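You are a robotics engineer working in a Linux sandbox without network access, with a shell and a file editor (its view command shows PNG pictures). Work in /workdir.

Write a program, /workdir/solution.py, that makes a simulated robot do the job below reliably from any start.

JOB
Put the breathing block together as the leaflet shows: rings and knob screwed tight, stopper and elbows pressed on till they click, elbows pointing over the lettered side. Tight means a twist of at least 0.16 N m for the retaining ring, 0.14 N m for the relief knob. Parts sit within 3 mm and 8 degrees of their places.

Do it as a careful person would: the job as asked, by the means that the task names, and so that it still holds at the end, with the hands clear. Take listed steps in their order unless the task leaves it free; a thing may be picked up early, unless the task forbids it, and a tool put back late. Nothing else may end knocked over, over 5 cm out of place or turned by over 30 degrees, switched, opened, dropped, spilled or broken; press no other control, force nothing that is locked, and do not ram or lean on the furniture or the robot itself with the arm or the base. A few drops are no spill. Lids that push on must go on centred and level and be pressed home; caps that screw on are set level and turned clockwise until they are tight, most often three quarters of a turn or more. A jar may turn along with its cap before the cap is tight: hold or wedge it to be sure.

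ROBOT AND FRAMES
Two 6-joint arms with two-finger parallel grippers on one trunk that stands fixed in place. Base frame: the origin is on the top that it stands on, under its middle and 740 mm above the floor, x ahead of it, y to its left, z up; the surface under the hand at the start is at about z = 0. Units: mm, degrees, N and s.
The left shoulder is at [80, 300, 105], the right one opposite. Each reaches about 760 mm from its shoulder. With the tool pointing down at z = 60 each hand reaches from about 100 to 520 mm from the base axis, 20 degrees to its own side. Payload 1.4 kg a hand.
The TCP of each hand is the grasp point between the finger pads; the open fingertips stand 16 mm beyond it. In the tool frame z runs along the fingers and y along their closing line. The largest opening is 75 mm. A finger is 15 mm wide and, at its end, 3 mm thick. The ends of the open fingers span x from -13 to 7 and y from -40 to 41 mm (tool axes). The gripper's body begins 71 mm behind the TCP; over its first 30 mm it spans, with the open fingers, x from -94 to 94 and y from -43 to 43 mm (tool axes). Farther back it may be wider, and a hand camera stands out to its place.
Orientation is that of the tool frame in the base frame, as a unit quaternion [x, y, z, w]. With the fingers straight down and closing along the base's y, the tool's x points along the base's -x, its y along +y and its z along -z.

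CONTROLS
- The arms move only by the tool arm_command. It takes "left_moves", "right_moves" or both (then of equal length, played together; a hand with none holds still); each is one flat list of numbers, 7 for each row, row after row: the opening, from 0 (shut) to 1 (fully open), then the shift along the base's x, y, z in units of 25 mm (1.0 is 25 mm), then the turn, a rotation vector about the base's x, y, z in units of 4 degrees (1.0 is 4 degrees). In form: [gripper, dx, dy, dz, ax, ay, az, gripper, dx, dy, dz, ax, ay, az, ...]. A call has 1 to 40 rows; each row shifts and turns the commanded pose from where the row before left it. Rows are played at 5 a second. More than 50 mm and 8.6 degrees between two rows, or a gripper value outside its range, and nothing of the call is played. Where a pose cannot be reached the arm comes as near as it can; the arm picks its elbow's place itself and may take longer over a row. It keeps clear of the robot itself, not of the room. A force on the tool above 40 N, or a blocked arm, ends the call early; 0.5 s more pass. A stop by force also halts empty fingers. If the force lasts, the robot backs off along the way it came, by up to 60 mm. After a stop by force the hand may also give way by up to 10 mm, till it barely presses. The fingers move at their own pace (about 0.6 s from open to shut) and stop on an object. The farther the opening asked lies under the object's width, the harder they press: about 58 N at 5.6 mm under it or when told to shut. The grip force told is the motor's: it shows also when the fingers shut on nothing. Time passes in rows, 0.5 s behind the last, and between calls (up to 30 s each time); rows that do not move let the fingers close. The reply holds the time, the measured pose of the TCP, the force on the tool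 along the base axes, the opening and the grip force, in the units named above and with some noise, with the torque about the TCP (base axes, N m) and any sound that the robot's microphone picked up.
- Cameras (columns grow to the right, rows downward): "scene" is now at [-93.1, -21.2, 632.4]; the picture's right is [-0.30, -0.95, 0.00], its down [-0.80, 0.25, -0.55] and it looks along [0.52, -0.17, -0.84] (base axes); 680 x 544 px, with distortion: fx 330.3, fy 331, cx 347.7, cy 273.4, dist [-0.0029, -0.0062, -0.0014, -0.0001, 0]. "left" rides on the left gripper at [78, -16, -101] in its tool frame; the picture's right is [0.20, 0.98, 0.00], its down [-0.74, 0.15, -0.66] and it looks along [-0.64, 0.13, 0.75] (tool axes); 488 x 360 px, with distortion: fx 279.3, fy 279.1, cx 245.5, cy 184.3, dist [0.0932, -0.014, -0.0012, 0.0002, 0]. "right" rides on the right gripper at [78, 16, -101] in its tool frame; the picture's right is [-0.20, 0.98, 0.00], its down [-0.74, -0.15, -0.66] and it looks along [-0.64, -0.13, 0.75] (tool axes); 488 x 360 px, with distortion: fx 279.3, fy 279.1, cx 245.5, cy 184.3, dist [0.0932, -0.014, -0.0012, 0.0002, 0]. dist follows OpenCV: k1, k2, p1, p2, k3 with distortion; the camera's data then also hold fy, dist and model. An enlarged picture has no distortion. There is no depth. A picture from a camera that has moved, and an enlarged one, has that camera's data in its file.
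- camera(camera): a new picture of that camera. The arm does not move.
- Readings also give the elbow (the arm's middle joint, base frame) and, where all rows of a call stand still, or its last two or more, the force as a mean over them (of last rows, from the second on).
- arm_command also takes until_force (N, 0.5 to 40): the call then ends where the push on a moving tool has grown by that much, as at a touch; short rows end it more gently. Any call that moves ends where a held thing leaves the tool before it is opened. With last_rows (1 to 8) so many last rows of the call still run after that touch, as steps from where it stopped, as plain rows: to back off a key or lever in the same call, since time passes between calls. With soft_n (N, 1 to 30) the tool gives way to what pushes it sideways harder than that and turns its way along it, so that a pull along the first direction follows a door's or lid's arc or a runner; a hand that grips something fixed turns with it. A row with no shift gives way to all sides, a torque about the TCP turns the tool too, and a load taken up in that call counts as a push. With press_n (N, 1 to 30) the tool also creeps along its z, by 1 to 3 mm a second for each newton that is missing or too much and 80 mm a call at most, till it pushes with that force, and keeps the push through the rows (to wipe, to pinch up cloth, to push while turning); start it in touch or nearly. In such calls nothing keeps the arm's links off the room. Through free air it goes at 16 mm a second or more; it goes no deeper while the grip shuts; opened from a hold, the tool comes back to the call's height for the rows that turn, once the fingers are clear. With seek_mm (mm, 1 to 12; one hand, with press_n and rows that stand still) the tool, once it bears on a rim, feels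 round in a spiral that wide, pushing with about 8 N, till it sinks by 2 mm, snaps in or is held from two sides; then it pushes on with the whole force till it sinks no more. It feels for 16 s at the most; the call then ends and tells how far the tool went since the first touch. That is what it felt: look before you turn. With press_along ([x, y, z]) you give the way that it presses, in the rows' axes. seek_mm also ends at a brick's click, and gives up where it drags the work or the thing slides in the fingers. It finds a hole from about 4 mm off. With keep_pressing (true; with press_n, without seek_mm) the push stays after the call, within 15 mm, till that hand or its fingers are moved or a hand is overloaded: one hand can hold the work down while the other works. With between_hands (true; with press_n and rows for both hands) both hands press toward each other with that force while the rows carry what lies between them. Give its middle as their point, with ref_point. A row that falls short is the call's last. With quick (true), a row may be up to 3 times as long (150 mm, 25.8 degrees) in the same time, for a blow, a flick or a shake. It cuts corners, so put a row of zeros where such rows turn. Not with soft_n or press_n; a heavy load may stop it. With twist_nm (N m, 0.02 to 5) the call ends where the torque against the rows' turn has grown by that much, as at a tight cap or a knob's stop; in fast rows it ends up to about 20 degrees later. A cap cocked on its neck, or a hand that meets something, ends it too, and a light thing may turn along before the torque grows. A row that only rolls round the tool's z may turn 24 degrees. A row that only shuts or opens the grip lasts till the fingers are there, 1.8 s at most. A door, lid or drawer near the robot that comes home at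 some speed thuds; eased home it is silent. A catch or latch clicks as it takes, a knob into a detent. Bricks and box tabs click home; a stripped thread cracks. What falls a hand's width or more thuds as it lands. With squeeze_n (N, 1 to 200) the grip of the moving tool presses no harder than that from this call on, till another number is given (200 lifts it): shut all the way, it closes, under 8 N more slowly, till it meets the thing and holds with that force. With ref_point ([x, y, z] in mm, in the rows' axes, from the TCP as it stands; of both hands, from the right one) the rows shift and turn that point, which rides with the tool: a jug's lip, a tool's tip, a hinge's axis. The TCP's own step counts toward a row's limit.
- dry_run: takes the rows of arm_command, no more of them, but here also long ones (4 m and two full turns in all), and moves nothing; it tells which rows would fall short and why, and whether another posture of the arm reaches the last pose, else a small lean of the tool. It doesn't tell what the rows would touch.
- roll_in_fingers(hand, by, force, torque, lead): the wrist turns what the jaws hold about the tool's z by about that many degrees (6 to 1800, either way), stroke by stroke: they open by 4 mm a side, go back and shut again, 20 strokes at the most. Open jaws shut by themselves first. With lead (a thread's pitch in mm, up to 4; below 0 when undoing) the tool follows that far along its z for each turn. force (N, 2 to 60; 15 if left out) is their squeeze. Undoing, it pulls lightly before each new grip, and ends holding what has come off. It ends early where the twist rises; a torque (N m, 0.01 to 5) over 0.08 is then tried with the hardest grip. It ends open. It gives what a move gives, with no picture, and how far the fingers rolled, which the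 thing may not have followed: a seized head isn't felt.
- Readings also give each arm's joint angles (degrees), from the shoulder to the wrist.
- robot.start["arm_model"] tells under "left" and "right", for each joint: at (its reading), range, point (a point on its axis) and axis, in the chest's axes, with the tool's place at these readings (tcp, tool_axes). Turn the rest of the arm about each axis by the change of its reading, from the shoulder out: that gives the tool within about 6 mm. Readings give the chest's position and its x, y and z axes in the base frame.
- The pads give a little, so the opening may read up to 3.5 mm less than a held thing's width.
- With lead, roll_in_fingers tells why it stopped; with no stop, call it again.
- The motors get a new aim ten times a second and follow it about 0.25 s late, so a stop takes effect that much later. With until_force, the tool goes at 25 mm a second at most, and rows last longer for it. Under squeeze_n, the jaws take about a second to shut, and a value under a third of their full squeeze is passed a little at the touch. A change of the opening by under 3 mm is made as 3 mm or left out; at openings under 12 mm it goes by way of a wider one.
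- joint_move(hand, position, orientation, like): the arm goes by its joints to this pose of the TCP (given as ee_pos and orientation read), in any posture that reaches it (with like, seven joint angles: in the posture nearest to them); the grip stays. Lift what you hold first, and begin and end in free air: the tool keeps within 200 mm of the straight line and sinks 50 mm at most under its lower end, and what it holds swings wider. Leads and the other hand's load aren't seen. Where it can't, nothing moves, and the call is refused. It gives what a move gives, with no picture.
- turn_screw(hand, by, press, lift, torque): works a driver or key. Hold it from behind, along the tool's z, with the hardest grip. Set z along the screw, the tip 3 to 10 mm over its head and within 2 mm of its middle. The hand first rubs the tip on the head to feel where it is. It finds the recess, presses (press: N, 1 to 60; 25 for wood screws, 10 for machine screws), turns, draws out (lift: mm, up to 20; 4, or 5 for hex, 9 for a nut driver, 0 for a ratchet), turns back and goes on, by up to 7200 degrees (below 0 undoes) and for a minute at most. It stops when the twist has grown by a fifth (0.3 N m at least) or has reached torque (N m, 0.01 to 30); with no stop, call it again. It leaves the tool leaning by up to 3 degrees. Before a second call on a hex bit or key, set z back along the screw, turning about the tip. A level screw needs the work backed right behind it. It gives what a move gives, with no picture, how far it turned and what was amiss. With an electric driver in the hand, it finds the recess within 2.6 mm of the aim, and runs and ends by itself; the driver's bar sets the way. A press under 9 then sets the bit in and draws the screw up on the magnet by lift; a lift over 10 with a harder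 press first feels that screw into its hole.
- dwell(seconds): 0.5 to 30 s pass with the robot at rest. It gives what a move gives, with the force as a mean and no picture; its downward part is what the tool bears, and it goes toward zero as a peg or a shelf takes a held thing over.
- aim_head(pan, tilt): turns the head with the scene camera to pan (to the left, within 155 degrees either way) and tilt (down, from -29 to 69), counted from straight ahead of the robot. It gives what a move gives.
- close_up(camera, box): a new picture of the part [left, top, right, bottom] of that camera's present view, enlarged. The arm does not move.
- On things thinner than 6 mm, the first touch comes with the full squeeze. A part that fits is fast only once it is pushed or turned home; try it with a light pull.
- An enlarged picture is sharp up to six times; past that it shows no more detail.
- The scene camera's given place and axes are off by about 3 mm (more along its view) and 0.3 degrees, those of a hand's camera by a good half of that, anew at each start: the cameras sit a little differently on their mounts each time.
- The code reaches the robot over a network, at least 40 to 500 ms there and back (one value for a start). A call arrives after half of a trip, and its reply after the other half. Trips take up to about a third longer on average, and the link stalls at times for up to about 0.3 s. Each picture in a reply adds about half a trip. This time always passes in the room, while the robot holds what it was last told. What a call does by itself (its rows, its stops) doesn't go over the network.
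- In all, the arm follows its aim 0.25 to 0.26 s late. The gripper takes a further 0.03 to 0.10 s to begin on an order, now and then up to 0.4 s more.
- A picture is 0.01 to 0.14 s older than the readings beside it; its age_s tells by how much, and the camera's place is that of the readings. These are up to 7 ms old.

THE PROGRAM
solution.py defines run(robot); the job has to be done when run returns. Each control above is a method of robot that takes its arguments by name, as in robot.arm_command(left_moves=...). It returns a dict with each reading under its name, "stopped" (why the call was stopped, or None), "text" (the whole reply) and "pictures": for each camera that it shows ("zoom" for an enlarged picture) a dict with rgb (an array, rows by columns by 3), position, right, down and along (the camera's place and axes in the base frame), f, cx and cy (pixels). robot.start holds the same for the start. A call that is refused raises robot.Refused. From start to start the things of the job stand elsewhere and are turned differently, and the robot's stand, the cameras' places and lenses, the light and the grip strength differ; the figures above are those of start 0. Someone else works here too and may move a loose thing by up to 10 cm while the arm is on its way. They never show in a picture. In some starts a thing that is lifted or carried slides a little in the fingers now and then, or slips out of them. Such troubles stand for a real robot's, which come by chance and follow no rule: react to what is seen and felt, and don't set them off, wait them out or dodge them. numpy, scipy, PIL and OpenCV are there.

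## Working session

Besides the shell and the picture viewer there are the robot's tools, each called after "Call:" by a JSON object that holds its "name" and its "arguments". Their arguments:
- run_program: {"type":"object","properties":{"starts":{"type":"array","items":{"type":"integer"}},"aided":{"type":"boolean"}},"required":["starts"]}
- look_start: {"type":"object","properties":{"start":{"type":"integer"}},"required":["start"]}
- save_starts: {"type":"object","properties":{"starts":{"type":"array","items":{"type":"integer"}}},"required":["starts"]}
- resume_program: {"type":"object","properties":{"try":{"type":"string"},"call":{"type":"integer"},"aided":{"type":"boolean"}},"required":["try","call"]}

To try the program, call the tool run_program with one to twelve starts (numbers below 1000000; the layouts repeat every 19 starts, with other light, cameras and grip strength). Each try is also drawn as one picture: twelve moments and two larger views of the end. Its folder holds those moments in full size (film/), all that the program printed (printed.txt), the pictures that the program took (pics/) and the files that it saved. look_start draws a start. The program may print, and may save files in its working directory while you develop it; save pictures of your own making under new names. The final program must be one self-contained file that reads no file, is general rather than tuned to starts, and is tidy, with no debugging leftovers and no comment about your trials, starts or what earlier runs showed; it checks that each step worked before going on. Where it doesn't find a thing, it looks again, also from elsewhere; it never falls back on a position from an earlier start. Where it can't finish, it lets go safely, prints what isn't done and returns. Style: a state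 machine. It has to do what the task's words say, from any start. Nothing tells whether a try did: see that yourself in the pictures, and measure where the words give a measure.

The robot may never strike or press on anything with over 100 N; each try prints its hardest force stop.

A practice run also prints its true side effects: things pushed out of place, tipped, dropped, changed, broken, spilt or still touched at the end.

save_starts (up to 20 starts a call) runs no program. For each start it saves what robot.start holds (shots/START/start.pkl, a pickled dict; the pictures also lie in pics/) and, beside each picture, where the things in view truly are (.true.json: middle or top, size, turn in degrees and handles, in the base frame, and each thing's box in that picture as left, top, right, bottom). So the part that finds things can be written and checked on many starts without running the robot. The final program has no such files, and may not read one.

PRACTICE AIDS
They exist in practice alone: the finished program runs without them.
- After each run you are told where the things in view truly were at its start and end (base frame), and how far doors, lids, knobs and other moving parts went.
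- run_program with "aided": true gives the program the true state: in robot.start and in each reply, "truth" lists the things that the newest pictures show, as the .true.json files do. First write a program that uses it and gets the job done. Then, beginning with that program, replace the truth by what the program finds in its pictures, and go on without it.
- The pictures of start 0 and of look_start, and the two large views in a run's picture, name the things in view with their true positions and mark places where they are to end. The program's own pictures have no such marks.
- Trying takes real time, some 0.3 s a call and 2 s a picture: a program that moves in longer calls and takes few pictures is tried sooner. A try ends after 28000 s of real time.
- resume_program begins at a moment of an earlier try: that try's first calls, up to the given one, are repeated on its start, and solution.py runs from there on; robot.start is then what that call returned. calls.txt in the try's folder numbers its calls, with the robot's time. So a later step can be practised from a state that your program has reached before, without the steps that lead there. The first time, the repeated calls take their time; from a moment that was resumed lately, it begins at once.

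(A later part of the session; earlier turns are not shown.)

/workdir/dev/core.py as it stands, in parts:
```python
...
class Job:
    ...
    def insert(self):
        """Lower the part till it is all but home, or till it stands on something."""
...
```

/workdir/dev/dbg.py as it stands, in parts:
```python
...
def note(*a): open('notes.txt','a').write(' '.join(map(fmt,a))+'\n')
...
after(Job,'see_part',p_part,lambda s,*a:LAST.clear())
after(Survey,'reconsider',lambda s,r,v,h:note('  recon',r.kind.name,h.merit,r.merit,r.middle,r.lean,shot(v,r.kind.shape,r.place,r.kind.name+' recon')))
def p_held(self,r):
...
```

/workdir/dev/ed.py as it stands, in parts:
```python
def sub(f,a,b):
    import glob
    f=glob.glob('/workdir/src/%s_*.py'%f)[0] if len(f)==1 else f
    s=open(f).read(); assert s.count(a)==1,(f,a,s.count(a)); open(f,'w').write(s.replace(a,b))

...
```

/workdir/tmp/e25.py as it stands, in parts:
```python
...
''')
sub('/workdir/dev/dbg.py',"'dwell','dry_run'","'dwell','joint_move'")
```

```bash
cd /workdir && cat src/h_plan.py src/f_bench.py
```

```text
# ---------------------------------------------------------------------------------- planning

YAWS, TILTS = np.arange(0, 360, 10), np.arange(-50, 61, 2.5)
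HOVER = 22          # of the fingertips over a part before it is gripped, and of a part over its port
SLACK = 11          # by which the fingers open wider than a part


def gripper_points(opening):
    """Points on the outside of the gripper, in the tool frame."""
    points = [(x, opening / 2 + y, z) for x, z in ((7.2, 12.6), (0, 14.5), (-7, 16.5)) for y in (0, 3)]
    for z, far, thickness in ((6, -12, 4), (-1, -17, 5), (-8, -23, 6), (-15, -30, 8), (-23, -38, 11),
                              (-31, -49, 14), (-40, -66, 18), (-48, -94, 23), (-60, -94, 26)):
        points += [(x, opening / 2 + y, z) for x in np.linspace(8, far, 2 - far // 30) for y in (0, thickness)]
    points += [(x, y, z) for x in (-94, -44, 12) for y in (14, 43) for z in (-69, -120, -180)]
    points += [(x, y, z) for x, z in ((35, -104), (62, -101), (80, -86), (94, -101), (77, -117)) for y in (8, 28)]
    return np.r_[points, np.multiply(points, (1, -1, 1))]


def grip_place(part):
    """Where a part is gripped, in its own frame, and how wide it is there."""
    kind = part.kind
    if not part.lean:
        return Z * kind.hold, kind.width
    if not kind.round:
        return apply(SPOUT.place, Z * (SPOUT.top - kind.radius) / 2), SPOUT.top + kind.radius
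    if abs(part.lean) > 115:
        return Z * (kind.belly + 2), 2 * kind.radius
    return Z * min(kind.hold + 3, kind.height - 6), 2 * kind.radius


def grip_width(part):
    return grip_place(part)[1]


def grip_turns(part):
    """The bearings of the hand, counted from a part's yaw, at which the fingers fit round it."""
    if part.kind.round and not 0 < abs(part.lean) < 160:
        return YAWS
    return np.array([0, 180] if part.lean else [-90, 75, 90, 105])


def stroke_lengths(costs):
    """For each of the yaws, through how many degrees the hand can turn clockwise from it."""
    free = np.array([np.roll(costs < np.inf, steps, 0) for steps in range(1, 22)])
    return 10 * free.cumprod(0).sum(0)


@dataclass
class Plan:
    """An arm takes a part, to mount it on a port or else to put it down in a handier way."""
    cost: float
    arm: Arm = None
    part: Part = None
    place: np.ndarray = None
    turn: float = 0
    tilt: float = 0
    port: str = None
    stand: Part = None


class Planner:
    """Weighs hand poses by how near they come to things and to the arm's limits."""
    RELAY = 5       # the cost of handling a part once more

    def __init__(self, bench, arms):
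        self.bench, self.arms = bench, arms
        self.random = np.random.default_rng(0)
        self.variety = 0        # random cost, so that a grip that has failed is not chosen over and over
        self.daring = 0         # by how much the hand may seem to overlap things

    def grip_point(self, part):
        """Where the fingertips reach down to: below the axis of a fallen part, but not down to a tray's rim beside it."""
        place, width = grip_place(part)
        point = apply(part.place, place)
        pinches = point + apply(about(Z, yaw_of(part.place) + grip_turns(part)), Y * (width / 2 + 3))
        cramped = part.middle[2] > TRAY_TOP and self.bench.rim_distance(pinches).min() < 4
        floor = max(part.kind.lowest(part.place), cramped * TRAY_TOP)
        point[2] = max(point[2] - 8 * (lean_of(part.place) > 45), floor + 2.5)
        return point

    def grip_depth(self, part):
        """How far the fingertips reach down past the top of a part."""
        return max(post[2] for post in part.posts()) - self.grip_point(part)[2]

    def grasp(self, part, turn, tilt):
        """The tool pose that grips a part, or a stack of them."""
        turn, tilt = np.broadcast_arrays(turn, tilt)
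        corner = 7.3 * abs(np.sin(np.radians(tilt - 15)))       # by which the fingertip's lower corner leads
        tips = self.grip_point(part) + np.multiply.outer(corner, Z)
        return pose(tips) @ hand(yaw_of(part.place) + turn, tilt) @ pose(-TIP)

    def strain(self, arm, tools, opening, rise, without, back=0):
        """Cost of each tool pose, to be reached from so far above and back. It is infinite where that can't be done."""
        joints = arm.joints_for(tools)
        room = np.minimum(leeway(joints), leeway(arm.joints_for(along(Z, rise) @ tools @ along(Z, -back))))
        costs, able = np.full(room.shape, np.inf), room > 1.5
        if able.any():
            shell = gripper_points(opening)
            points, reach = apply(tools[able], shell), norm(shell[:, ::2] - TIP[::2], axis=1)
            floor = min(self.bench.ground(tools[able][0, :3, 3]), TRAY_FLOOR)
            gaps = np.minimum(self.bench.distance(points, without), points[..., 2] - floor + 99 * (reach < 30))
            gaps -= 0.025 * reach
            gaps = np.stack([gaps[:, reach < 30].min(1), gaps[:, reach >= 30].min(1)])
            costs[able] = (np.where(gaps > -self.daring, 8 * np.exp(-gaps / 4), np.inf).sum(0) + 4 * np.exp(-room[able] / 6)
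                           + ((joints[able][:, 4:] / (50, 130)) ** 2).sum(1))
        return costs + self.variety * self.random.random(costs.shape)

    def grip_costs(self, arm, part, place=None):
        """Costs by turn and tilt of the hand at a part, or at another place of that part."""
        there = part if place is None else Part(part.kind, place)
        rise = self.grip_depth(there)
        tools = self.grasp(there, grip_turns(there)[:, None], TILTS)
        costs = self.strain(arm, tools, grip_width(there) + SLACK, rise + HOVER, [part], 0.4 * (rise + HOVER))
        able = costs < np.inf
        if able.any():
            eyes = apply(tools[able], arm.mount[:3, 3]) + Z * rise
            sight_lines = np.linspace(there.middle, eyes, 20)[1:10]
            costs[able] += np.clip(5 - self.bench.distance(sight_lines, [part]).min(0), 0, 15) ** 2 / 15
        return costs

    def port_costs(self, arm, part, port, tools):
        """Costs of tool poses, listed by yaw, that hold a part at home on its port."""
        kind = part.kind
        costs = self.strain(arm, tools, kind.width + 9, kind.entry - kind.rest + 13, [part, port, *self.bench.stack(port)])
        if kind.joint == "screw":
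            strokes = stroke_lengths(costs)
            costs = np.where(strokes >= 40, 0.3 * costs + 500 / (strokes + 1), np.inf)
        return costs

    def mount_costs(self, arm, part, port):
        """Costs by turn and tilt of mounting a part."""
        home = Part(part.kind, self.bench.seat_of(part.kind, port))
        costs = self.port_costs(arm, part, port, self.grasp(home, grip_turns(home)[:, None], TILTS))
        taken = any(other is not part and self.bench.port_under(other) == port for other in self.bench.loose(part.kind))
        costs += np.inf if taken else ((TILTS - 5) / 14) ** 2
        return costs.min(0, keepdims=True) if part.kind.round else costs

    def plan(self, kind, ports):
        """The next thing to do so that all loose parts of a kind get onto these ports."""
        parts, direct = self.bench.loose(kind), {}
        picks = {(arm, part): self.grip_costs(arm, part) for arm, part in product(self.arms, parts)}
        mounts = {(arm, part, port): self.mount_costs(arm, part, port)
                  for arm, part, port in product(self.arms, parts, ports)}
        for (arm, part, port), mount in mounts.items():
            costs = picks[arm, part] + (np.inf if lean_of(part.place) > 12 else mount)
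            turn, tilt = np.unravel_index(costs.argmin(), costs.shape)
            direct[arm, part, port] = Plan(costs.min(), arm, part, part.place, grip_turns(part)[turn], TILTS[tilt], port)

        def with_the_rest(plan):
            rest = [other.cost for other in direct.values() if other.part is not plan.part and other.port != plan.port]
            return min(plan.cost, 1000) + 0.9 * min([25, *rest])

        best = min(direct.values(), key=with_the_rest)
        for part, giver in product(parts, self.arms) if best.cost > 2 * self.RELAY else ():
            onward = {arm: np.min([mounts[arm, part, port] for port in ports], 0) for arm in self.arms}
            taker = min(self.arms, key=lambda arm: onward[arm].min() + (arm is not giver) * 2)
            for place in part.likenesses():
                best = min(best, self.relay(part, place, giver, taker, onward[taker]), key=lambda plan: plan.cost)
        return best

    def relay(self, part, place, giver, taker, mount):
        """The best way to put a part down so that it can be gripped better."""
        best, kind, found = Plan(np.inf), part.kind, Part(part.kind, place)
        pick, turns = self.grip_costs(giver, part, place), grip_turns(found)
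        leans = lean_toward(place, yaw_of(place) + turns)[:, None]
        backward = (np.cos(np.radians(turns)) < 0).astype(int)[:, None]
        for stand in self.stands(part, giver, taker) if pick.min() < np.inf else ():
            put = self.grip_costs(giver, part, stand.place)
            tilts = TILTS + leans - stand.lean * (1 - 2 * backward)
            askew = abs(wrapped(tilts[..., None] - TILTS))
            if stand.lean:
                righting = TILTS + np.array([[stand.lean], [-stand.lean]])
                onward = put + self.askew_cost(kind, abs(righting - np.clip(righting, -45, 55)))
                costs = put[backward] + askew / 5 + onward.min() + 5 * self.RELAY
            else:
                onward = (put if taker is giver else self.grip_costs(taker, part, stand.place)) + mount
                put = put.min(0) if kind.round or found.lean else put[:, None]
                costs = put + self.askew_cost(kind, askew) + onward.min()
            costs = costs + pick[..., None] + (TILTS / 40) ** 2 + self.RELAY
            turn, tilt, _ = np.unravel_index(costs.argmin(), costs.shape)
            if costs.min() < best.cost:
                best = Plan(costs.min(), giver, part, place, turns[turn], TILTS[tilt], stand=stand)
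        return best

    @staticmethod
    def askew_cost(kind, degrees):
        """The cost of letting a part go while it leans."""
        return 12 * degrees / kind.tipping + 45 * (degrees / kind.tipping) ** 2

    def stands(self, part, giver, taker):
        """How a part may be put down: upright, or, if it has fallen, also on its side."""
        kind = part.kind
        for spot in self.free_spots(part, giver, taker):
            for yaw in YAWS[:1] if kind.round else YAWS[::3]:
                yield Part(kind, pose(spot, Z * yaw))
        lying = [stance for stance in kind.stances("fallen")[::2] if 0 < abs(Part(kind, stance).lean) < 130]
        for spot, stance in product(self.free_spots(part, giver, giver), lying) if part.lean else ():
            yield Part(kind, kind.grounded(pose(spot) @ stance @ pose(-kind.middle), spot[2]))

    def free_spots(self, part, giver, taker):
        """Roomy places on the trays, or on the table between the things and the arms, near to both arms."""
        bench = self.bench
        hull = cv2.convexHull(np.float32([thing[:2, 3] for thing in (bench.block, *bench.trays, *bench.feet)]))
        spots = np.array([spot + Z * bench.ground(spot) for spot in table_grid(20) if spot[0] > 130])
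        spots = spots[[z == TRAY_FLOOR or (z == 0 and cv2.pointPolygonTest(hull, (x, y), False) > 0) for x, y, z in spots]]
        room = bench.distance(spots, [part]) - part.kind.radius
        costs = np.where(room > 15, 20 * np.exp(-room / 25) + (spots[:, 2] == 0), np.inf)
        for arm in (giver, taker):
            costs += ((norm(spots - arm.foot[:3, 3], axis=1) - 310) / 120) ** 4
        for _ in range(4):
            spot = spots[costs.argmin()]
            if costs.min() < np.inf:
                yield spot
            costs[norm(spots - spot, axis=1) < 70] = np.inf

    def outlooks(self, arm, point, count):
        """Joint angles, as unlike as may be, from which the hand's camera sees a point from well clear of things."""
        yaw, tilt, distance = self.random.uniform((-100, -15, 180), (100, 30, 460), (2000, 3)).T
        tools = hand(bearing(point - arm.foot[:3, 3]) + yaw, tilt)
        tools[:, :3, 3] = point - (tools @ arm.mount @ along(Z, distance))[:, :3, 3]
        joints = arm.joints_for(tools)
        able = np.flatnonzero((leeway(joints) > 3) & (tools[:, 2, 3] > 125))
        able = able[self.bench.distance(apply(tools[able], gripper_points(FULL_OPENING))).min(1, initial=99) > 45]
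        joints = joints[able[np.argsort(distance[able])[:45]]]
        chosen = list(joints[:1])
        while 0 < len(chosen) < count:
            chosen.append(joints[norm((joints[:, None] - chosen) / (8, 10, 15, 10, 12, 50), axis=2).min(1).argmax()])
        return sorted(chosen, key=lambda angles: angles[5])

    def low_way(self, arm, joints, part, held):
        """Stations that carry a part to joint angles, no higher over things than need be."""
        ends = arm.tool_at(np.array([arm.wanted, joints]))
        shell = np.vstack([gripper_points(arm.width), apply(held, part.kind.points)])
        for level in ends[:, 2, 3].max() + np.arange(5, 100, 15):
            lifted = arm.joints_for(along(Z, level - ends[:, 2, 3]) @ ends)
            points = apply(arm.tool_at(np.linspace(*lifted, 40)), shell)
            if leeway(lifted).min() > 1 and min(self.bench.distance(points, [part]).min(), points[..., 2].min() - 8) > 15:
                return [arm.wanted, *lifted, joints]
        return arm.high_way(joints)


# ---------------------------------------------------------------------------------- the bench

@dataclass(eq=False)
class Part:
    kind: Kind
    place: np.ndarray
    merit: float = 1.0      # how clearly it was seen, about 1 for a good sighting
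    port: str = None        # set once it is mounted
    hidden: bool = False    # only a hand camera has seen it

    @property
    def middle(self):
        return apply(self.place, self.kind.middle)

    @property
    def points(self):
        return apply(self.place, self.kind.points)

    @property
    def lean(self):
        """By how much it has fallen over about its y axis, or zero if it stands."""
        lean = lean_toward(self.place, yaw_of(self.place))
        return lean if abs(lean) > 45 and abs(self.place[2, 1]) < 0.8 else 0.0

    @property
    def turn_doubt(self):
        """The likely error of its yaw, if the yaw shows."""
        return 0 if self.kind.round and abs(self.place[2, 2]) > 0.9 else 8

    def levelled(self):
        """The same part, if it is round turned about its axis till its y axis is level."""
        return Part(self.kind, self.place @ about(Z, self.kind.round * bearing(-self.place[2])))

    def likenesses(self):
        """Its pose, and for a fallen part the pose that looks the same but rights it the other way round."""
        if self.lean and self.kind.either_way_up:
            return self.place, self.place @ pose(2 * self.kind.middle, X * 180)
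        if self.kind.round and abs(self.lean) > 160:
            return self.place, self.place @ about(Z, 180)
        return (self.place,)

    def posts(self):
        """Upright cylinders that enclose the part, each as x, y, top and radius."""
        profile, slope = self.kind.body.profile, np.sin(np.radians(lean_of(self.place)))
        levels, posts = self.kind.height * np.array([0, 0.25, 0.65, 1]), []
        for low, high in zip(levels, levels[1:]):
            radius, ends = profile[profile[:, 1] > low, 0].max(), apply(self.place, np.outer((low, high), Z))
            posts.append((*ends[:, :2].mean(0), ends[:, 2].max() + radius * slope, radius + slope))
        if not self.kind.round:
            posts += [(*apply(self.place @ SPOUT.place, Z * way) + Z * SPOUT.radius, 13) for way in (20, 30)]
        return posts


def box_distance(frame, points, half):
    """Level distance of points from a rectangle, negative inside it."""
    beyond = abs(apply(inv(frame), points)[..., :2]) - half
    return norm(np.maximum(beyond, 0), axis=-1) + np.minimum(beyond.max(-1), 0)


def table_grid(step):
    return np.mgrid[80:760:step, -780:781:step, 0:1].reshape(3, -1).T.astype(float)


class Bench:
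    """Where things are, as last seen."""

    def __init__(self, feet):
        self.feet = feet
        self.block = self.leaflet = None
        self.trays, self.parts = [], []

    def ground(self, point):
        if box_distance(self.block, point, BLOCK_HALF) < 0:
            return BLOCK_TOP
        return TRAY_FLOOR * any(box_distance(tray, point, TRAY_HALF) < 0 for tray in self.trays)

    def seat_of(self, kind, port):
        return self.block @ PORTS[port].place @ along(Z, kind.rest)

    def is_home(self, part, port):
        off = inv(self.seat_of(part.kind, port)) @ part.place
        return norm(off[:3, 3]) < 2.8 and lean_of(off) < 7 and (part.kind.round or abs(yaw_of(off)) < 6)

    def set_block(self, block):
        self.block = block
        for part in self.parts:
            if part.port:
                part.place = self.seat_of(part.kind, part.port)

    def port_under(self, part):
        return next((port for port in part.kind.ports
                     if norm((self.seat_of(part.kind, port) - part.place)[:2, 3]) < 5), None)

    def block_shape(self):
        """The ports with all that is mounted on them."""
        return Shape(BLOCK, *(Placed(part.kind.shape, PORTS[part.port].place @ along(Z, part.kind.rest))
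                              for part in self.parts if part.port))

    def loose(self, kind):
        return [part for part in self.parts if part.kind is kind and not part.port]

    def stack(self, port):
        return sorted((part for part in self.parts if part.port == port), key=lambda part: KINDS.index(part.kind))

    def open_steps(self):
        """What is still to be mounted, and where, in the leaflet's order."""
        done = [(part.kind, part.port) for part in self.parts]
        return [(kind, port) for kind in KINDS for port in kind.ports if (kind, port) not in done]

    def lacking(self, merit=0):
        """The kinds of which too few have been seen so clearly."""
        return [kind for kind in KINDS
                if sum(part.kind is kind and part.merit > merit for part in self.parts) < len(kind.ports)]

    def covers(self, without=None):
        return [Placed(part.kind.shape, part.place) for part in self.parts if part is not without]

    def has_room_for(self, part):
        """Whether a loose part could lie there: not in the robot, nor behind the leaflet."""
        if self.leaflet is not None:
            x, y, _ = apply(inv(self.leaflet), part.middle)
            if y > 0 and abs(x) < LEAFLET_HALF + 0.3 * y:
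                return False
        return all(norm(part.middle[:2] - foot[:2, 3]) > 70 for foot in (pose(), *self.feet))

    def is_over_port(self, part):
        half = min(part.kind.radius, part.kind.height / 2) if 0 < abs(part.lean) < 160 else part.kind.radius
        return any(norm(part.middle[:2] - (self.block @ port.place)[:2, 3]) < port.radius + 0.7 * half
                   for port in PORTS.values())

    def rim_distance(self, points):
        """Level distance of points from the nearest rim of a tray."""
        return np.min([abs(box_distance(tray, points, TRAY_HALF) + 2) - 2 for tray in self.trays], axis=0, initial=np.inf)

    def distance(self, points, without=()):
        """Distance of points from the nearest thing that rises from the table or from the floor of a tray."""
        shape, points = points.shape[:-1], points.reshape(-1, 3)
        x, y, z = np.float32(points.T.copy())
        gap = np.maximum(box_distance(self.block, points, BLOCK_HALF), z - BLOCK_TOP)
        gap = np.minimum(gap, np.maximum(self.rim_distance(points), z - TRAY_TOP))
        if self.leaflet is not None:
            across, back, _ = apply(inv(self.leaflet), points).T
            before = (z * LEAFLET_TOP[1] - back * LEAFLET_TOP[2]) / norm(LEAFLET_TOP)
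            gap = np.minimum(gap, np.max([abs(across) - LEAFLET_HALF, z - LEAFLET_TOP[2], before], axis=0) - 4)
        posts = [*TRUNK, *((*foot[:2, 3], 400, 55) for foot in self.feet)]
        posts += [(*apply(self.block @ port.place, Z * port.top), port.radius)
                  for name, port in PORTS.items() if name not in without]
        posts += [post for part in self.parts if part not in without for post in part.posts()]
        for post_x, post_y, top, radius in np.float32(posts):
            gap = np.minimum(gap, np.maximum(np.sqrt((x - post_x) ** 2 + (y - post_y) ** 2) - radius, z - top))
        return gap.reshape(shape)
```

```bash
cd /workdir && cat src/g_survey.py src/d_parts.py; cat tmp/sv7.py; cat dev/summ.py; nproc
```

```text
# ---------------------------------------------------------------------------------- finding things

def sight(view, guess, doubt, close=False):
    """Fit a guessed part in a picture. Close to the hand it is shaded and partly hidden, so less is asked there."""
    kind = guess.kind
    step, peaks = (1, 3) if close else (1.5, 1)
    doubt = (*doubt, guess.turn_doubt)[:6]
    fit = view.locate(kind.shape, guess.place, doubt, kind.middle, step, peaks)
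    if not kind.round and fit.score > 0.2:      # its body fits whichever way the spout points
        turned = fit.place @ about(Z, np.arange(0, 360, 10))
        tallies = np.array([view.tally(kind.shape, place, 1.5 * step) for place in turned])
        if tallies.max() > 1.1 * tallies[0]:
            fit = view.locate(kind.shape, turned[tallies.argmax()], (*doubt[:5], 5), kind.middle, step, 1)
    score = fit.score if close else view.support(kind.shape, fit.place, kind.tint, step)
    return Part(kind, fit.place, score / kind.clarity)


def clearest(sightings):
    return max(sightings, key=lambda part: part.merit)


class Survey:
    """Keeps the bench up to date from pictures."""
    SURE, PRESUMED, DOUBTFUL, FAINT = 0.78, 0.7, 0.6, 0.4       # merits of a sighting
    STIRRED = 8                                                 # least change of colour that tells of a moved thing

    def __init__(self, robot, bench):
        self.robot, self.bench = robot, bench
        self.scene, self.views = None, []
        self.before = {}        # for each kind, the scene as the work on it began
        self.hints = []         # faint sightings
        self.mistakes = []      # sightings that the hand did not bear out

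    def update(self):
        """Look for everything where it was, then ever more widely for what is not there."""
        bench, self.hints = self.bench, []
        self.look()
        if not self.furniture_stands():
            self.find_furniture()
        self.keep_best([self.confirm(part) for part in bench.parts])
        for kind, _ in bench.open_steps()[:1]:
            self.before.setdefault(kind, self.scene)
        for kind in bench.lacking(self.SURE):
            self.keep_best(bench.parts + self.perched(kind))
        self.find_parts(self.views)
        for kind in bench.lacking(self.SURE):
            self.keep_best(bench.parts + self.strays(kind))
        if bench.lacking():
            seen = len(self.views)
            for spot in table_grid(130):
                if min(norm(spot - thing[:3, 3]) for thing in [bench.block, *bench.trays]) < 330:
                    self.view_of(spot)
            self.find_parts(self.views[seen:])

    def look(self):
        self.scene, self.views = View(self.robot.camera(camera="scene")["pictures"]["scene"]), []

    def view_of(self, point, border=40):
        """An enlarged picture of the scene camera that shows a point."""
        for view in self.views:
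            if view.shows(view.pixels(point), border):
                return view
        reply = self.robot.close_up(camera="scene", box=self.scene.box_round(point, 185))
        self.views.append(View(reply["pictures"]["zoom"]))
        return self.views[-1]

    def furniture_stands(self):
        """Whether the block and the trays are about where they were."""
        bench = self.bench
        if bench.block is None:
            return False
        block = self.fit_block(self.view_of(bench.block[:3, 3], 200), bench.block, 3)
        if block.score < 0.25:
            return False
        bench.set_block(block.place)
        return all(self.view_of(tray[:3, 3], 200).locate(TRAY_MAT, tray, (2, 2, 1, 0, 0, 1), Z * 10, 5).score > 0.2
                   for tray in bench.trays)

    def fit_block(self, view, guess, doubt):
        guess = pose(guess[:3, 3] * (1, 1, 0), Z * yaw_of(guess))
        shape = Shape(BLOCK_RIM, self.bench.block_shape())
        return view.locate(shape, guess, (doubt, doubt, 0, 0, 0, 2), Z * BLOCK_TOP, 4, 1)

    def find_furniture(self):
        """Turn the head till the block is about in the middle of its picture, and find the trays and the leaflet."""
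        bench, pans = self.bench, [self.robot.start["head pan, tilt"][0], 0, -40, 40]
        for _ in range(7):
            pan = pans.pop(0) if pans else 0
            self.robot.aim_head(pan=float(pan), tilt=55)
            self.look()
            trays = self.find_trays()
            block = self.find_block(trays)
            if block.score > 0.3:
                facing = bearing(block.place[:3, 3] - self.scene.eye)
                if abs(facing - pan) > 8:
                    pans.insert(0, facing)
                    continue
                bench.set_block(block.place)
                bench.trays, bench.leaflet = trays, self.find_leaflet()
                for thing in (bench.block, *trays):
                    self.view_of(thing[:3, 3], 200)
                bench.set_block(self.fit_block(self.views[0], bench.block, 2).place)
                return
        raise Setback("the block is not to be seen")

    def find_trays(self):
        view, spots, trays = self.scene, table_grid(12), []
        pixels = view.pixels(spots + Z * TRAY_FLOOR)
        green = view.sample(cv2.blur(np.float32(view.tinted(MINT)), (61, 61)), pixels) > 0.25
        for guess in view.search(TRAY_MAT, spots[green], np.arange(0, 180, 4), MINT) if green.any() else ():
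            if all(norm(guess[:3, 3] - tray[:3, 3]) > 240 for tray in trays):
                fit = view.locate(TRAY_MAT, guess, (6, 6, 0, 0, 0, 2), Z * 10, 8)
                trays += [fit.place] if fit.score > 0.3 else []
            if len(trays) == 2:
                break
        return trays

    def find_block(self, trays):
        spots = table_grid(12)
        for tray in trays:
            spots = spots[box_distance(tray, spots, TRAY_HALF) > 50]
        guesses = islice(self.scene.search(BLOCK_RIM, spots, np.arange(0, 180, 4)), 12)
        return max((self.fit_block(self.scene, guess @ about(Z, turn), 6) for guess, turn in product(guesses, (0, 180))),
                   key=lambda fit: fit.score)

    def find_leaflet(self):
        spots = table_grid(12)
        spots = spots[norm(spots - self.bench.block[:3, 3], axis=1) < 450]
        fit = max((self.scene.locate(LEAFLET, guess, (8, 8, 1, 0.5, 0.5, 2), LEAFLET_TOP / 2, 12, 1)
                   for guess in islice(self.scene.search(LEAFLET, spots, np.arange(-150, -29, 4)), 8)),
                  key=lambda fit: fit.score)
        return fit.place if fit.score > 0.22 else None

    def confirm(self, part):
        """Look for a part at its known place. One that cannot be seen well is presumed there till it is seen elsewhere."""
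        bench, kind = self.bench, part.kind
        fast = part.port and (kind.joint != "loose" or bench.stack(part.port)[-1] is not part)
        if fast and kind.round:
            return Part(kind, part.place, np.inf, part.port)
        view = self.view_of(part.middle)
        if bench.ground(part.middle) == BLOCK_TOP:
            view = view.covered([Placed(BLOCK, bench.block), *bench.covers(part)])
        else:
            view = view.covered([Placed(BLOCK, bench.block)])
            part.place = kind.grounded(part.place, bench.ground(part.middle))
        seen = sight(view, part, (0.5, 0.5, 0.3, 0.3, 0.3) if fast else (2, 2, 0.3, 0.3, 0.3))
        if fast and seen.merit > self.SURE and not bench.is_home(seen, part.port):
            return seen
        if part.port:
            return Part(kind, part.place, np.inf if fast or seen.merit > self.FAINT else self.PRESUMED, part.port)
        return part if part.hidden and seen.merit < self.SURE else seen

    def perched(self, kind):
        """Sightings of a kind on the ports that await it."""
        bench, found = self.bench, []
        for port in kind.ports:
            if next((step[0] for step in bench.open_steps() if step[1] == port), None) is kind:
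                seat = bench.seat_of(kind, port)
                view = self.view_of(seat[:3, 3]).covered([Placed(BLOCK, bench.block)])
                found += [sight(view, Part(kind, along(Z, rise) @ seat), (slack, slack, 3, 3 * slack, 3 * slack))
                          for rise, slack in ((0, 0.5), (7, 1.5), (kind.entry - kind.rest, 3))]
        return found

    def stir(self, kind, points):
        """By how much the scene's colour at points has changed since the work on a kind began."""
        return norm(self.scene.colours(points) - self.before.get(kind, self.scene).colours(points), axis=1)

    def strays(self, kind):
        """Sightings of a kind where the scene has changed most."""
        spots, found = table_grid(7), []
        stirred = np.minimum(self.stir(kind, spots) // self.STIRRED, 3)
        spots, weights = spots[stirred > 0], stirred[stirred > 0]
        near = norm(spots[::3, None] - spots, axis=2) < kind.size + 10
        while len(found) < 5 and (near @ weights).max(initial=0) > 4:
            patch = near[(near @ weights).argmax()]
            spot = np.average(spots[patch], 0, weights[patch])
            view = self.view_of(spot, 70).covered([Placed(BLOCK, self.bench.block)])
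            found.append(self.reconsider(view, Part(kind, pose(spot - kind.middle))))
            weights[norm(spots - spot, axis=1) < kind.size + 20] = 0
        return found

    def find_parts(self, views, hidden=False):
        """Search pictures for the kinds that are lacking, in ever less likely stances."""
        for how, merit in (("upright", self.SURE), ("fallen", self.SURE), ("askew", self.PRESUMED - 0.01)):
            found = [part for view, kind in product(views, self.bench.lacking(merit))
                     for part in self.spot(view, kind, how)]
            for part in found:
                part.hidden = hidden
            self.keep_best(self.bench.parts + found)

    def spot(self, view, kind, how):
        """Sightings of a kind anywhere in a picture."""
        bench, tried = self.bench, []
        view = view.covered([*view.covers, Placed(BLOCK, bench.block)])
        stances = [kind.grounded(stance, TRAY_FLOOR) for stance in kind.stances(how)]
        tries = min(len(stances), 4)
        for match in view.scan(kind.shape, stances, kind.middle, kind.tint, 2.5):
            guess = self.on_ground(view, Part(kind, match.place))
            if (not bench.has_room_for(guess) or bench.is_over_port(guess)
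                    or any(part.merit > self.SURE and self.clash(guess, part) for part in bench.parts)
                    or sum(norm(guess.middle - part.middle) < 15 for part in tried) >= tries):
                continue
            tried.append(self.try_stance(view, guess, how, 2))
            if len(tried) == 4 * tries:
                break
        if how == "fallen" and tried:
            tried.append(self.reconsider(view, clearest(tried), ("upright", "fallen")))
        return tried

    def try_stance(self, view, guess, how, doubt):
        """Fit a guessed part, and fit it again once it rests on what is under it."""
        seen = sight(view, guess, (doubt, doubt, 0.3, *((10, 10, 10) if how == "askew" else (0.5, 0.5))))
        if seen.merit < 0.25:
            return seen
        return sight(view, self.on_ground(view, seen.levelled() if how == "askew" else seen), (2, 2, 0.3, 0.5, 0.5))

    def reconsider(self, view, hint, hows=("upright", "fallen", "askew")):
        """The sighting, in whatever stance, that explains most of what is seen where there was a hint of a part."""
        kind, seen = hint.kind, []
        for how in hows:
            for stance in kind.stances(how)[:1 if how == "upright" else None]:
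                guess = self.on_ground(view, Part(kind, pose(hint.middle) @ stance @ pose(-kind.middle)))
                seen.append(self.try_stance(view, guess, how, 6))
        return max(seen, key=lambda part: part.merit ** 2.5 * len(view.outline(kind.shape, part.place, 2)[0]))

    def leads(self, kinds):
        """Up to three places, well apart, where there were hints of these kinds."""
        places = []
        for hint in sorted(self.hints, key=self.credit, reverse=True):
            if hint.kind in kinds and all(norm(hint.middle - place) > 40 for place in places):
                places.append(hint.middle)
        return places[:3]

    def on_ground(self, view, part):
        """A part moved along the line of sight till it rests on the table, a tray, the block or what rises from it."""
        bench, ray = self.bench, (view.eye - part.middle) / (view.eye - part.middle)[2]
        for level in (BLOCK_TOP, TRAY_FLOOR, 0):
            shift = ray * (level - part.kind.lowest(part.place))
            if bench.ground(part.middle + shift) == level:
                break
        if level == BLOCK_TOP:
            shifts = shift + np.outer(np.arange(0, 56, 3), ray)
            gaps = bench.distance(part.points + shifts[:, None], [other for other in bench.parts if not other.port])
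            shift = shifts[np.argmax(gaps.min(1) > -2)]
        return Part(part.kind, pose(shift) @ part.place)

    @staticmethod
    def clash(one, other):
        """Whether two sightings would fill the same room."""
        apart = norm(one.middle[:2] - other.middle[:2])
        stacked = one.kind is not other.kind and (one.port in other.kind.ports or other.port in one.kind.ports)
        return apart < 0.8 * (one.kind.radius + other.kind.radius) and not stacked

    def credit(self, part):
        """The merit of a sighting in the light of what else is known. On a port, only a change of the scene vouches for it."""
        if part.port:
            return part.merit
        stirred = np.median(self.stir(part.kind, part.points)) > self.STIRRED
        if not self.bench.has_room_for(part) or (self.bench.is_over_port(part) and not stirred):
            return 0
        return part.merit + 0.2 * stirred - 0.15 * sum(
            part.kind is wrong.kind and norm(change(part.place, wrong.place)) < 10 for wrong in self.mistakes)

    def keep_best(self, sightings):
        """Keep the clearest sightings, as many of each kind as the kit has."""
        kept = []
        for part in sorted(sightings, key=self.credit, reverse=True):
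            if any(self.clash(part, other) for other in kept):
                continue
            if part.merit < self.SURE:
                self.hints.append(part)
            if self.credit(part) > self.DOUBTFUL and sum(other.kind is part.kind for other in kept) < len(part.kind.ports):
                kept.append(part)
        self.bench.parts = kept


# ---------------------------------------------------------------------------------- the kit

def port(x, y, outer, bore, top, floor):
    return Turned([(outer, 40), (outer, top - 0.9), (outer - 0.9, top), (bore + 1.2, top), (bore, top - 1.2),
                   (bore, 40), (floor, 40.25), (0, 40.25)], pose((x, y, 0)), unseen=(5,))


# The block's frame is on the table under its middle. Its lettered side faces along -y.
PORTS = {
    "INSP valve": port(-82, 30, 23.1, 18.9, 56, 11.9),
    "EXP valve": port(0, 30, 23.1, 18.9, 56, 11.9),
    "relief": port(82, 30, 17.1, 10.95, 62, 6.85),
    "INSP": port(-82, -42, 13.5, 9.5, 54, 5.9),
    "EXP": port(0, -42, 13.5, 9.5, 54, 5.9),
    "oxygen": port(82, -42, 13.0, 8.5, 50, 5.9),
}
VALVES, RELIEF, HOSES, OXYGEN = ("INSP valve", "EXP valve"), ("relief",), ("INSP", "EXP"), ("oxygen",)
BLOCK_HALF, BLOCK_TOP = (120, 70), 40
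BLOCK, BLOCK_RIM = Shape(*PORTS.values(), Box(BLOCK_HALF, BLOCK_TOP - 1)), rectangle(BLOCK_HALF, BLOCK_TOP)

TRAY_HALF, TRAY_FLOOR, TRAY_TOP = (130, 120), 8, 14
TRAY_MAT = rectangle((125, 115), 10)

# The leaflet leans back. Its frame is at the middle of its lower edge.
LEAFLET_HALF, LEAFLET_TOP = 210, np.array([0, 134, 265])
LEAFLET = Lines([[X * x + LEAFLET_TOP * v / 297 for x in (-210, 210)] for v in (0, 96, 183, 270, 297)]
                + [[X * x + LEAFLET_TOP * v / 297 for v in (0, 297)] for x in (-210, -200, -120, 40, 200, 210)]
                + [[X * x + LEAFLET_TOP * v / 297 for v in (96, 270)] for x in (-40, 120)])

# Colours, as the middle and the half width of their hue, saturation and value.
MINT, GREEN = (152, 22, 0.45, 0.25, 0.7, 0.35), (138, 20, 0.8, 0.25, 0.5, 0.45)
BLUE, RED, YELLOW = (215, 20, 0.75, 0.3, 0.6, 0.45), (5, 20, 0.75, 0.3, 0.6, 0.45), (48, 22, 0.75, 0.3, 0.6, 0.45)
BLACK, WHITE = (0, 180, 0.5, 0.5, 0, 0.38), (0, 180, 0, 0.25, 1, 0.5)
GREY, CLEAR = (0, 180, 0, 0.28, 0.5, 0.42), (0, 180, 0, 0.42, 1, 0.75)


@dataclass(eq=False)
class Kind:
    """A kind of part. Its frame is at the middle of its foot, with z up as it is mounted."""
    name: str
    ports: tuple
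    joint: str          # loose, screw or press
    tint: tuple
    shape: Shape
    width: float        # where it is gripped
    hold: float         # height on the part that the fingertips reach down to
    entry: float        # height of its foot over the table where it first meets its port
    rest: float         # height of its foot when it is home
    clarity: float = 0.6        # the usual score of its outline
    either_way_up: bool = False

    def __post_init__(self):
        self.body = self.shape.pieces[0]
        self.round = len(self.shape.pieces) == 1
        self.height, self.radius = self.body.top, self.body.radius
        self.middle = Z * self.height / 2
        self.size = np.hypot(self.radius if self.round else SPOUT.top, self.height / 2)
        radii, heights = self.body.profile.T
        self.tipping = np.degrees(np.arctan2(radii[heights == 0].max(), self.height / 2))
        self.belly = heights[radii.argmax()]
        self.points = np.vstack([piece.edges(X * 500, 5)[0] for piece in self.shape.pieces])

    def lowest(self, place):
        """Height of its lowest point."""
        ups = [(place @ piece.place)[2] for piece in self.shape.pieces]
        return min(up[3] + min(piece.profile @ (-norm(up[:2]), up[2])) for piece, up in zip(self.shape.pieces, ups))

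    def grounded(self, place, level):
        return along(Z, level - self.lowest(place)) @ place

    def stances(self, how):
        """The ways in which it may be turned when it stands, has fallen on level ground, or leans on something."""
        if how == "upright":
            leans = [pose()]
        elif how == "askew":
            leans = list(about(Y, np.arange(20, 90 if self.either_way_up else 180, 28)))
        else:
            hull = cv2.convexHull(np.float32(np.r_[self.body.profile, self.body.profile * (-1, 1)]))[:, 0]
            leans = [about(Y, bearing(side)) for side in np.roll(hull, -1, 0) - hull if side[1] > 8]
            if not self.round:      # it rolls or tips onto its spout
                leans = [about(Y, 90 * side) @ about(Z, 10 * side) for side in (1, -1)] + list(about(X, (33.5, 90)))
            leans += [] if self.either_way_up else [about(Y, 180)]
        return [about(Z, yaw) @ lean for lean in leans
                for yaw in range(0, 1 if self.round and abs(lean[2, 2]) > 0.99 else 360, 30 if how == "askew" else 15)]


SEAT = Kind("valve seat", VALVES, "loose", BLACK, Shape(Turned(
    [(0, 0), (17.5, 0), (18.45, 1), (18.45, 7.9), (15.65, 7.9), (15.65, 24.8), (14.45, 26), (12.55, 26), (4, 26),
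     (2.3, 26), (2.3, 39.5), (0.9, 41), (0, 41)])), width=31.3, hold=17, entry=56, rest=40)
DISC = Kind("valve disc", VALVES, "loose", WHITE, Shape(Turned(
    [(2.85, 0), (13.55, 0), (13.55, 2), (6, 2), (6, 12), (2.85, 12), (2.85, 0)], unseen=(6,))),
    width=12, hold=5, entry=81, rest=66, clarity=0.65)
DOME = Kind("valve dome", VALVES, "loose", CLEAR, Shape(Turned(
    [(17.5, 0), (18.45, 0.9), (18.45, 6), (22.55, 6), (22.55, 9), (18.5, 9), (18.5, 34.2), (17, 35.7), (0, 37),
     (0, 34.7), (16.3, 33.3), (16.3, 0.9)], unseen=(0,), clear=True)), width=37, hold=20, entry=66, rest=50, clarity=0.37)
RING = Kind("retaining ring", VALVES, "screw", BLUE, Shape(Turned(
    [(24.2, 0), (27.95, 0), (27.95, 15.2), (27.15, 16), (19.07, 16), (19.07, 13), (24.2, 13), (24.2, 0)],
    unseen=(7,))), width=55.5, hold=4, entry=73, rest=46.7)
POPPET = Kind("relief poppet", RELIEF, "loose", YELLOW, Shape(Turned(
    [(0, 0), (9.5, 0), (10.5, 1), (10.5, 3.9), (6.17, 3.9), (6.17, 30.65), (4.72, 32), (0, 32)])),
    width=12.3, hold=22, entry=62, rest=40)
SPRING = Kind("relief spring", RELIEF, "loose", GREY, Shape(Turned(
    [(6.9, 0), (9.8, 0), (9.8, 1.9), (9.4, 1.9), (9.4, 27.8), (9.8, 27.8), (9.8, 29.7), (6.9, 29.7), (6.9, 27.8),
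     (6.9, 0)], unseen=(3, 4, 9))), width=19.6, hold=19, entry=72, rest=44, clarity=0.55, either_way_up=True)
KNOB = Kind("relief knob", RELIEF, "screw", RED, Shape(Turned(
    [(0, 0), (21.9, 0), (21.9, 29.3), (19.44, 31.9), (12.04, 31.9), (0, 31.9)])),
    width=43.8, hold=14, entry=64, rest=50)
SENSOR = Kind("flow sensor", HOSES, "loose", YELLOW, Shape(Turned(
    [(5.45, 0), (8, 0), (9, 1), (9, 11.9), (9, 16.1), (9, 27), (8, 28), (5.45, 28), (5.45, 0)], unseen=(8,))),
    width=18, hold=16, entry=54, rest=40, either_way_up=True)
SPOUT = Turned([(10.55, 13), (10.55, 38.4), (8.8, 38.4), (8.8, 13)], pose((0, 0, 24.7), (90, 0, 0)), unseen=(0, 3))
ELBOW = Kind("hose elbow", HOSES, "press", GREY, Shape(Turned(
    [(0, 0), (17, 0), (17, 35), (14, 38), (0, 38)]), SPOUT), width=34, hold=18, entry=68, rest=40, clarity=0.55)
STOPPER = Kind("port stopper", OXYGEN, "press", GREEN, Shape(Turned(
    [(0, 0), (6.7, 0), (7.7, 1), (7.7, 9), (12.95, 9), (12.95, 19.5), (11.45, 21), (0, 21)])),
    width=25.9, hold=13.5, entry=50, rest=41)
KINDS = (SEAT, DISC, DOME, RING, POPPET, SPRING, KNOB, SENSOR, ELBOW, STOPPER)      # in the leaflet's order
import sys; sys.path.insert(0,'dev'); sys.path.insert(0,'tmp')
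from pl1 import *
done=set()
for f in sorted(glob.glob('runs/*/bench.pkl'),reverse=True):
    run=f.split('/')[1]; s=int(run.split('start')[1])
    if s in done: continue
    BEN=pickle.load(open(f,'rb'))
    if len(BEN[0][3])!=16 or any(p[3] for p in BEN[0][3]): continue
    done.add(s)
    j=Job(R); b=j.bench; b.block,b.trays,b.leaflet,ps=BEN[0]; old=[Part(KINDS[k],P,m,port) for k,P,m,port in ps]
    vs=[View(load(f)) for f in sorted(glob.glob('runs/%s/pics/*zoom.png'%run))[:3]]; t0=time.process_time()
    j.surveyor.find_parts(vs)
    bad=[(p.kind.name,round(p.merit,2)) for p in old if not any(q.kind is p.kind and norm(q.middle-p.middle)<4 for q in b.parts)]
    print(run,'%.0fs'%(time.process_time()-t0),len(b.parts),'min %.2f'%min(p.merit for p in b.parts),bad,[(p.kind.name,round(lean_of(p.place))) for p in b.parts if lean_of(p.place)>5],flush=True)
import sys,re,glob
for d in sorted(glob.glob('/workdir/runs/%s*/notes.txt'%sys.argv[1])):
    L=open(d).read().split('\n'); o=[]; st=''; last=prev=''
    for l in L:
        w=l.split()
        if not w: continue
        if l[0]!=' ' and len(w)>2 and w[1]=='call': st=w[0]; call=w[2]; last=l
        if w[0]=='PLAN': o.append('%s%s%s%s:%.0f'%(w[2][:4],'~' if 'None' in l else '>',w[3][0].upper(),l.split('tilt ')[1].split('.')[0],float(w[5])))
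        elif w[0]=='>>':
            if 'N m after' in l: o.append('(%s,%s)'%(w[-6],w[-2]))
            elif ' is on the ' in l or 'put down for' in l: pass
            elif l==prev or ('Not done' in l and 'Not done' in prev): o.append('!')
            else: o.append('<!%s %s>'%(call,l[3:130].replace('the ',''))); prev=l
        elif w[0] in('part','held','block','check') and '#' in w[-1]:
            m=max(map(float,re.findall(r'-?\d+\.\d+',l.split('[')[0]))); v=list(map(float,l.split('[')[1].split(']')[0].split()))
            lim={'part':.6,'held':.55,'block':.26,'check':.6}[w[0]]; big=40>max(map(abs,v))>{'part':9,'held':4,'block':3.5,'check':2.2}[w[0]]
            if m<lim or big: o.append('[%s %.2f %s%s]'%(w[0],m,w[-1],' d%.0f'%max(map(abs,v)) if big else ''))
        elif 'Traceback' in l or 'Error' in l: o.append('\n'+l)
        if 'thud' in l or 'crack' in l: o.append('THUD' if 'thud' in l else 'CRACK')
    print(d.split('/')[-2],last,'\n  ',' '.join(o))
2
```

```bash
cd /workdir && python3 - <<'E'
import sys; sys.path.insert(0,'dev')
from ed import sub
sub('/workdir/dev/dbg.py',"lambda s,r,v,h:note('  recon'","lambda s,r,v,h,*a:note('  recon'")
sub('/workdir/dev/summ.py',"elif 'Traceback' in l or 'Error' in l:","elif ('Traceback' in l or 'Error' in l) and 'dbg error' not in l and 'lambda' not in l:")
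E
cat dev/inject2.py; cat dev/show.sh; cat tmp/rp.py; cat tmp/pl1.py | head -30; python3 dev/summ.py 028_start24 | cut -c1-2500
```

```text
"""Practice only: lets chosen kinds go once each, to exercise the recovery states."""
from dbg import *
import dbg
RNG=[None]; LEFT={}; STOP=[None]
_bring=Job.bring
def bring(self,tool):
    r=RNG[0]; k=self.part.kind
    if LEFT.get(k) and ST[0]=='carry' and (r.random()<.5 or len(self.bench.loose(k))==1):
        LEFT[k]-=1; a,self.hover=self.arm,None
        path=sweep(self.planner.low_way(a,a.joints_for(tool),self.part,self.held),22)
        a.go(path[:r.integers(2,len(path)+1)]); note('>> INJECT',k.name,apply(a.tool@self.held,k.middle))
        a.grip(a.width+14); a.move(along(Z,25)@a.goal); a.grip(0,20)
        raise Setback('dropped')
    _bring(self,tool)
Job.bring=bring
_choose=Job.choose
def choose(self):
    st=self.bench.open_steps()
    return State.FINISH if st and st[0][0] is STOP[0] else _choose(self)
Job.choose=choose
def run(robot):
    RNG[0]=np.random.default_rng(int(robot.start['pictures']['scene']['rgb'].sum()))
    dbg.run(robot)
#!/bin/bash
awk -v a=$2 -v b=$3 '/ call /{c=$3} c>=a&&c<=b' /workdir/runs/$1/notes.txt | sed 's/ real.*//' | cut -c1-170 | grep -v mounted
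"""Replay the surveys of a logged run offline; the whole picture is a mosaic of the zoom pictures."""
import sys; sys.path.insert(0,'dev'); sys.path.insert(0,'tmp')
from pl1 import *
from df1 import scenes
def K(l): return np.array([[l.focal[0],0,l.centre[0]],[0,l.focal[1],l.centre[1]],[0,0,1]])@l.place[:3,:3].T
num=lambda f:int(f.split('/')[-1].split('_')[0])
def groups(run):
    G=[]; last=-9
    for f in scenes(run):
        if num(f)-last>3: G.append([])
        G[-1].append(f); last=num(f)
    return G
def mosaic(run,fs):
    base=load([f for f in sorted(glob.glob('runs/%s/pics/*scene.png'%run),key=num) if num(f)<num(fs[0])][-1]); im=base['rgb'].copy()
    for f in fs[::-1]:
        z=load(f); H=K(Lens(base))@inv(K(Lens(z))); sz=tuple(Lens(base).size)
        w=cv2.warpPerspective(cv2.GaussianBlur(z['rgb'],(0,0),1.3),H,sz); m=cv2.warpPerspective(np.full(z['rgb'].shape[:2],255,np.uint8),H,sz)==255
        im[m]=w[m]
    base['rgb']=np.clip(im+np.random.normal(0,2.5,im.shape),0,255).astype(np.uint8); return base
class Off(Survey):
    def look(self): self.scene=View(mosaic(self.run,self.fs)); self.all=[View(load(f)) for f in self.fs]; self.views=self.all[:3]
    def view_of(self,p,border=40): return min(self.all,key=lambda v:abs(v.pixels(p)/v.size-.5).max())
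    def furniture_stands(self): return True
def desc(p): return '%s %.2f %s L%d'%(p.kind.name.split()[1],p.merit,p.middle.round().astype(int).tolist(),lean_of(p.place))
if __name__=='__main__':
  ims=[]
  for a in sys.argv[1:]:
    run,i0,*ii=a.split(':'); G=groups(run); BEN=pickle.load(open('runs/%s/bench.pkl'%run,'rb'))
    for i in map(int,ii):
        j=Job(R); b=j.bench; b.block,b.trays,b.leaflet,ps=BEN[i-1]; b.block=BEN[i][0]; b.parts=[Part(KINDS[k],P,m,port) for k,P,m,port in [q for q in BEN[i][3] if q[3]]+[q for q in ps if not q[3]]]
        kind=b.open_steps()[0][0]; s=Off(None,b); s.run=run; s.before[kind]=View(mosaic(run,G[int(i0)])); s.fs=G[i]
        st=s.strays
        def strays(k):
            t=time.process_time(); r=st(k)
            if k is kind: print('   strays %.0fs'%(time.process_time()-t),[desc(p)+' c%.2f'%s.credit(p) for p in r])
            return r
        s.strays=strays; t0=time.process_time(); s.update()
        print(run,i,num(G[i][0]),'%.0fs'%(time.process_time()-t0),[desc(p) for p in b.loose(kind)],'old',[desc(Part(KINDS[k],P,m)) for k,P,m,port in BEN[i][3] if KINDS[k] is kind and not port],flush=True)
        for p in b.loose(kind):
            if np.median(s.stir(kind,p.points))>4 or p.merit<.78:
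                v=s.view_of(p.middle); x,y=(v.pixels(p.middle)*3).astype(int); im=draw(v.picture['rgb'],v.outline(kind.shape,p.place,2)[1],k=3)
                im=cv2.getRectSubPix(im,(300,300),(float(x),float(y))); cv2.putText(im,'%s:%d %.2f'%(run[-2:],i,p.merit),(3,15),0,.5,(0,0,255)); ims.append(im)
  ims+=[0*ims[0]]*(-len(ims)%5); cv2.imwrite('tmp/m.png',np.vstack([np.hstack(ims[k:k+5]) for k in range(0,len(ims),5)]))
import sys; sys.path.insert(0,'dev')
from core import *
from tools import *
class R: start=pickle.load(open('shots/0/start.pkl','rb'))
def benches():
    F=pickle.load(open('tmp/furn.pkl','rb')); C=pickle.load(open('tmp/cands1.pkl','rb')); B={}
    for s in (3,4,9,13): B[s]=(F[s][1],F[s][0],F[s][2],[(k,P,m,None) for s2,f,k,P,m,kept in C if s2==s and kept])
    for f in sorted(glob.glob('runs/*/bench.pkl')):
        b=pickle.load(open(f,'rb'))[0]
        if len(b[3])==16 and not any(p[3] for p in b[3]): B[int(f.split('start')[1].split('/')[0])%19]=b
    return B
if __name__=='__main__':
  B=benches()
  for s in list(map(int,sys.argv[1:])) or sorted(B):
    j=Job(R); b=j.bench; b.block,b.trays,b.leaflet,ps=B[s]; b.parts=[Part(KINDS[k],P,m,port) for k,P,m,port in ps]; o=[]; t0=time.time()
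    for it in range(45):
        st=b.open_steps()
        if not st: break
        k=st[0][0]
        for j.planner.daring in (0,3,6):
            p=j.planner.plan(k,[q for kk,q in st if kk is k])
            if p.cost<np.inf: break
        if p.cost==np.inf:
            o.append('!!!NO '+k.name); q=b.loose(k)[0]; q.port=st[0][1]; b.set_block(b.block); continue
        o.append('%s%s%s%d:%.0f'%(p.part.kind.name.split()[1][:4],">" if p.port else "_" if p.stand.lean else "~",p.arm.side[0].upper(),p.tilt,p.cost))
        if p.port: p.part.port=p.port; b.set_block(b.block)
        else: p.part.place=p.stand.place
    print(s,'%ds'%(time.time()-t0),' '.join(o),flush=True)
028_start24 FINISH call 934 t 3970.10 real 4996 cpu 2104 mb 620 
   seat>L12:1 [part 0.11 #2] <!50 APPROACH: valve seat is not where it was> seat>L12:1 seat>R15:2 disc>L15:1 <!134 INJECT valve disc [341.9 328.7 107.8]> THUD <!134 CARRY: dropped> disc>R12:1 disc>L17:2 dome>R12:1 <!220 INJECT valve dome [358.4 -190.0 128.6]> THUD <!220 CARRY: dropped> dome>L15:1 dome~R52:42 [held 0.49 #67] dome~R52:14 [part 0.41 #74] <!355 APPROACH: valve dome is not where it was> dome~L25:8 [part 0.24 #81] ! dome~L60:13 [part 0.33 #87 d15] ! dome~L20:47 [part 0.29 #94 d9] ! dome~R7:8 [part 0.20 #101 d16] ! dome~R35:9 [part 0.19 #108 d15] ! dome~R-37:51 [part 0.11 #115] ! <!934 Not done: valve dome on INSP valve port.> ! ! ! ! ! ! ! ! ! !
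```

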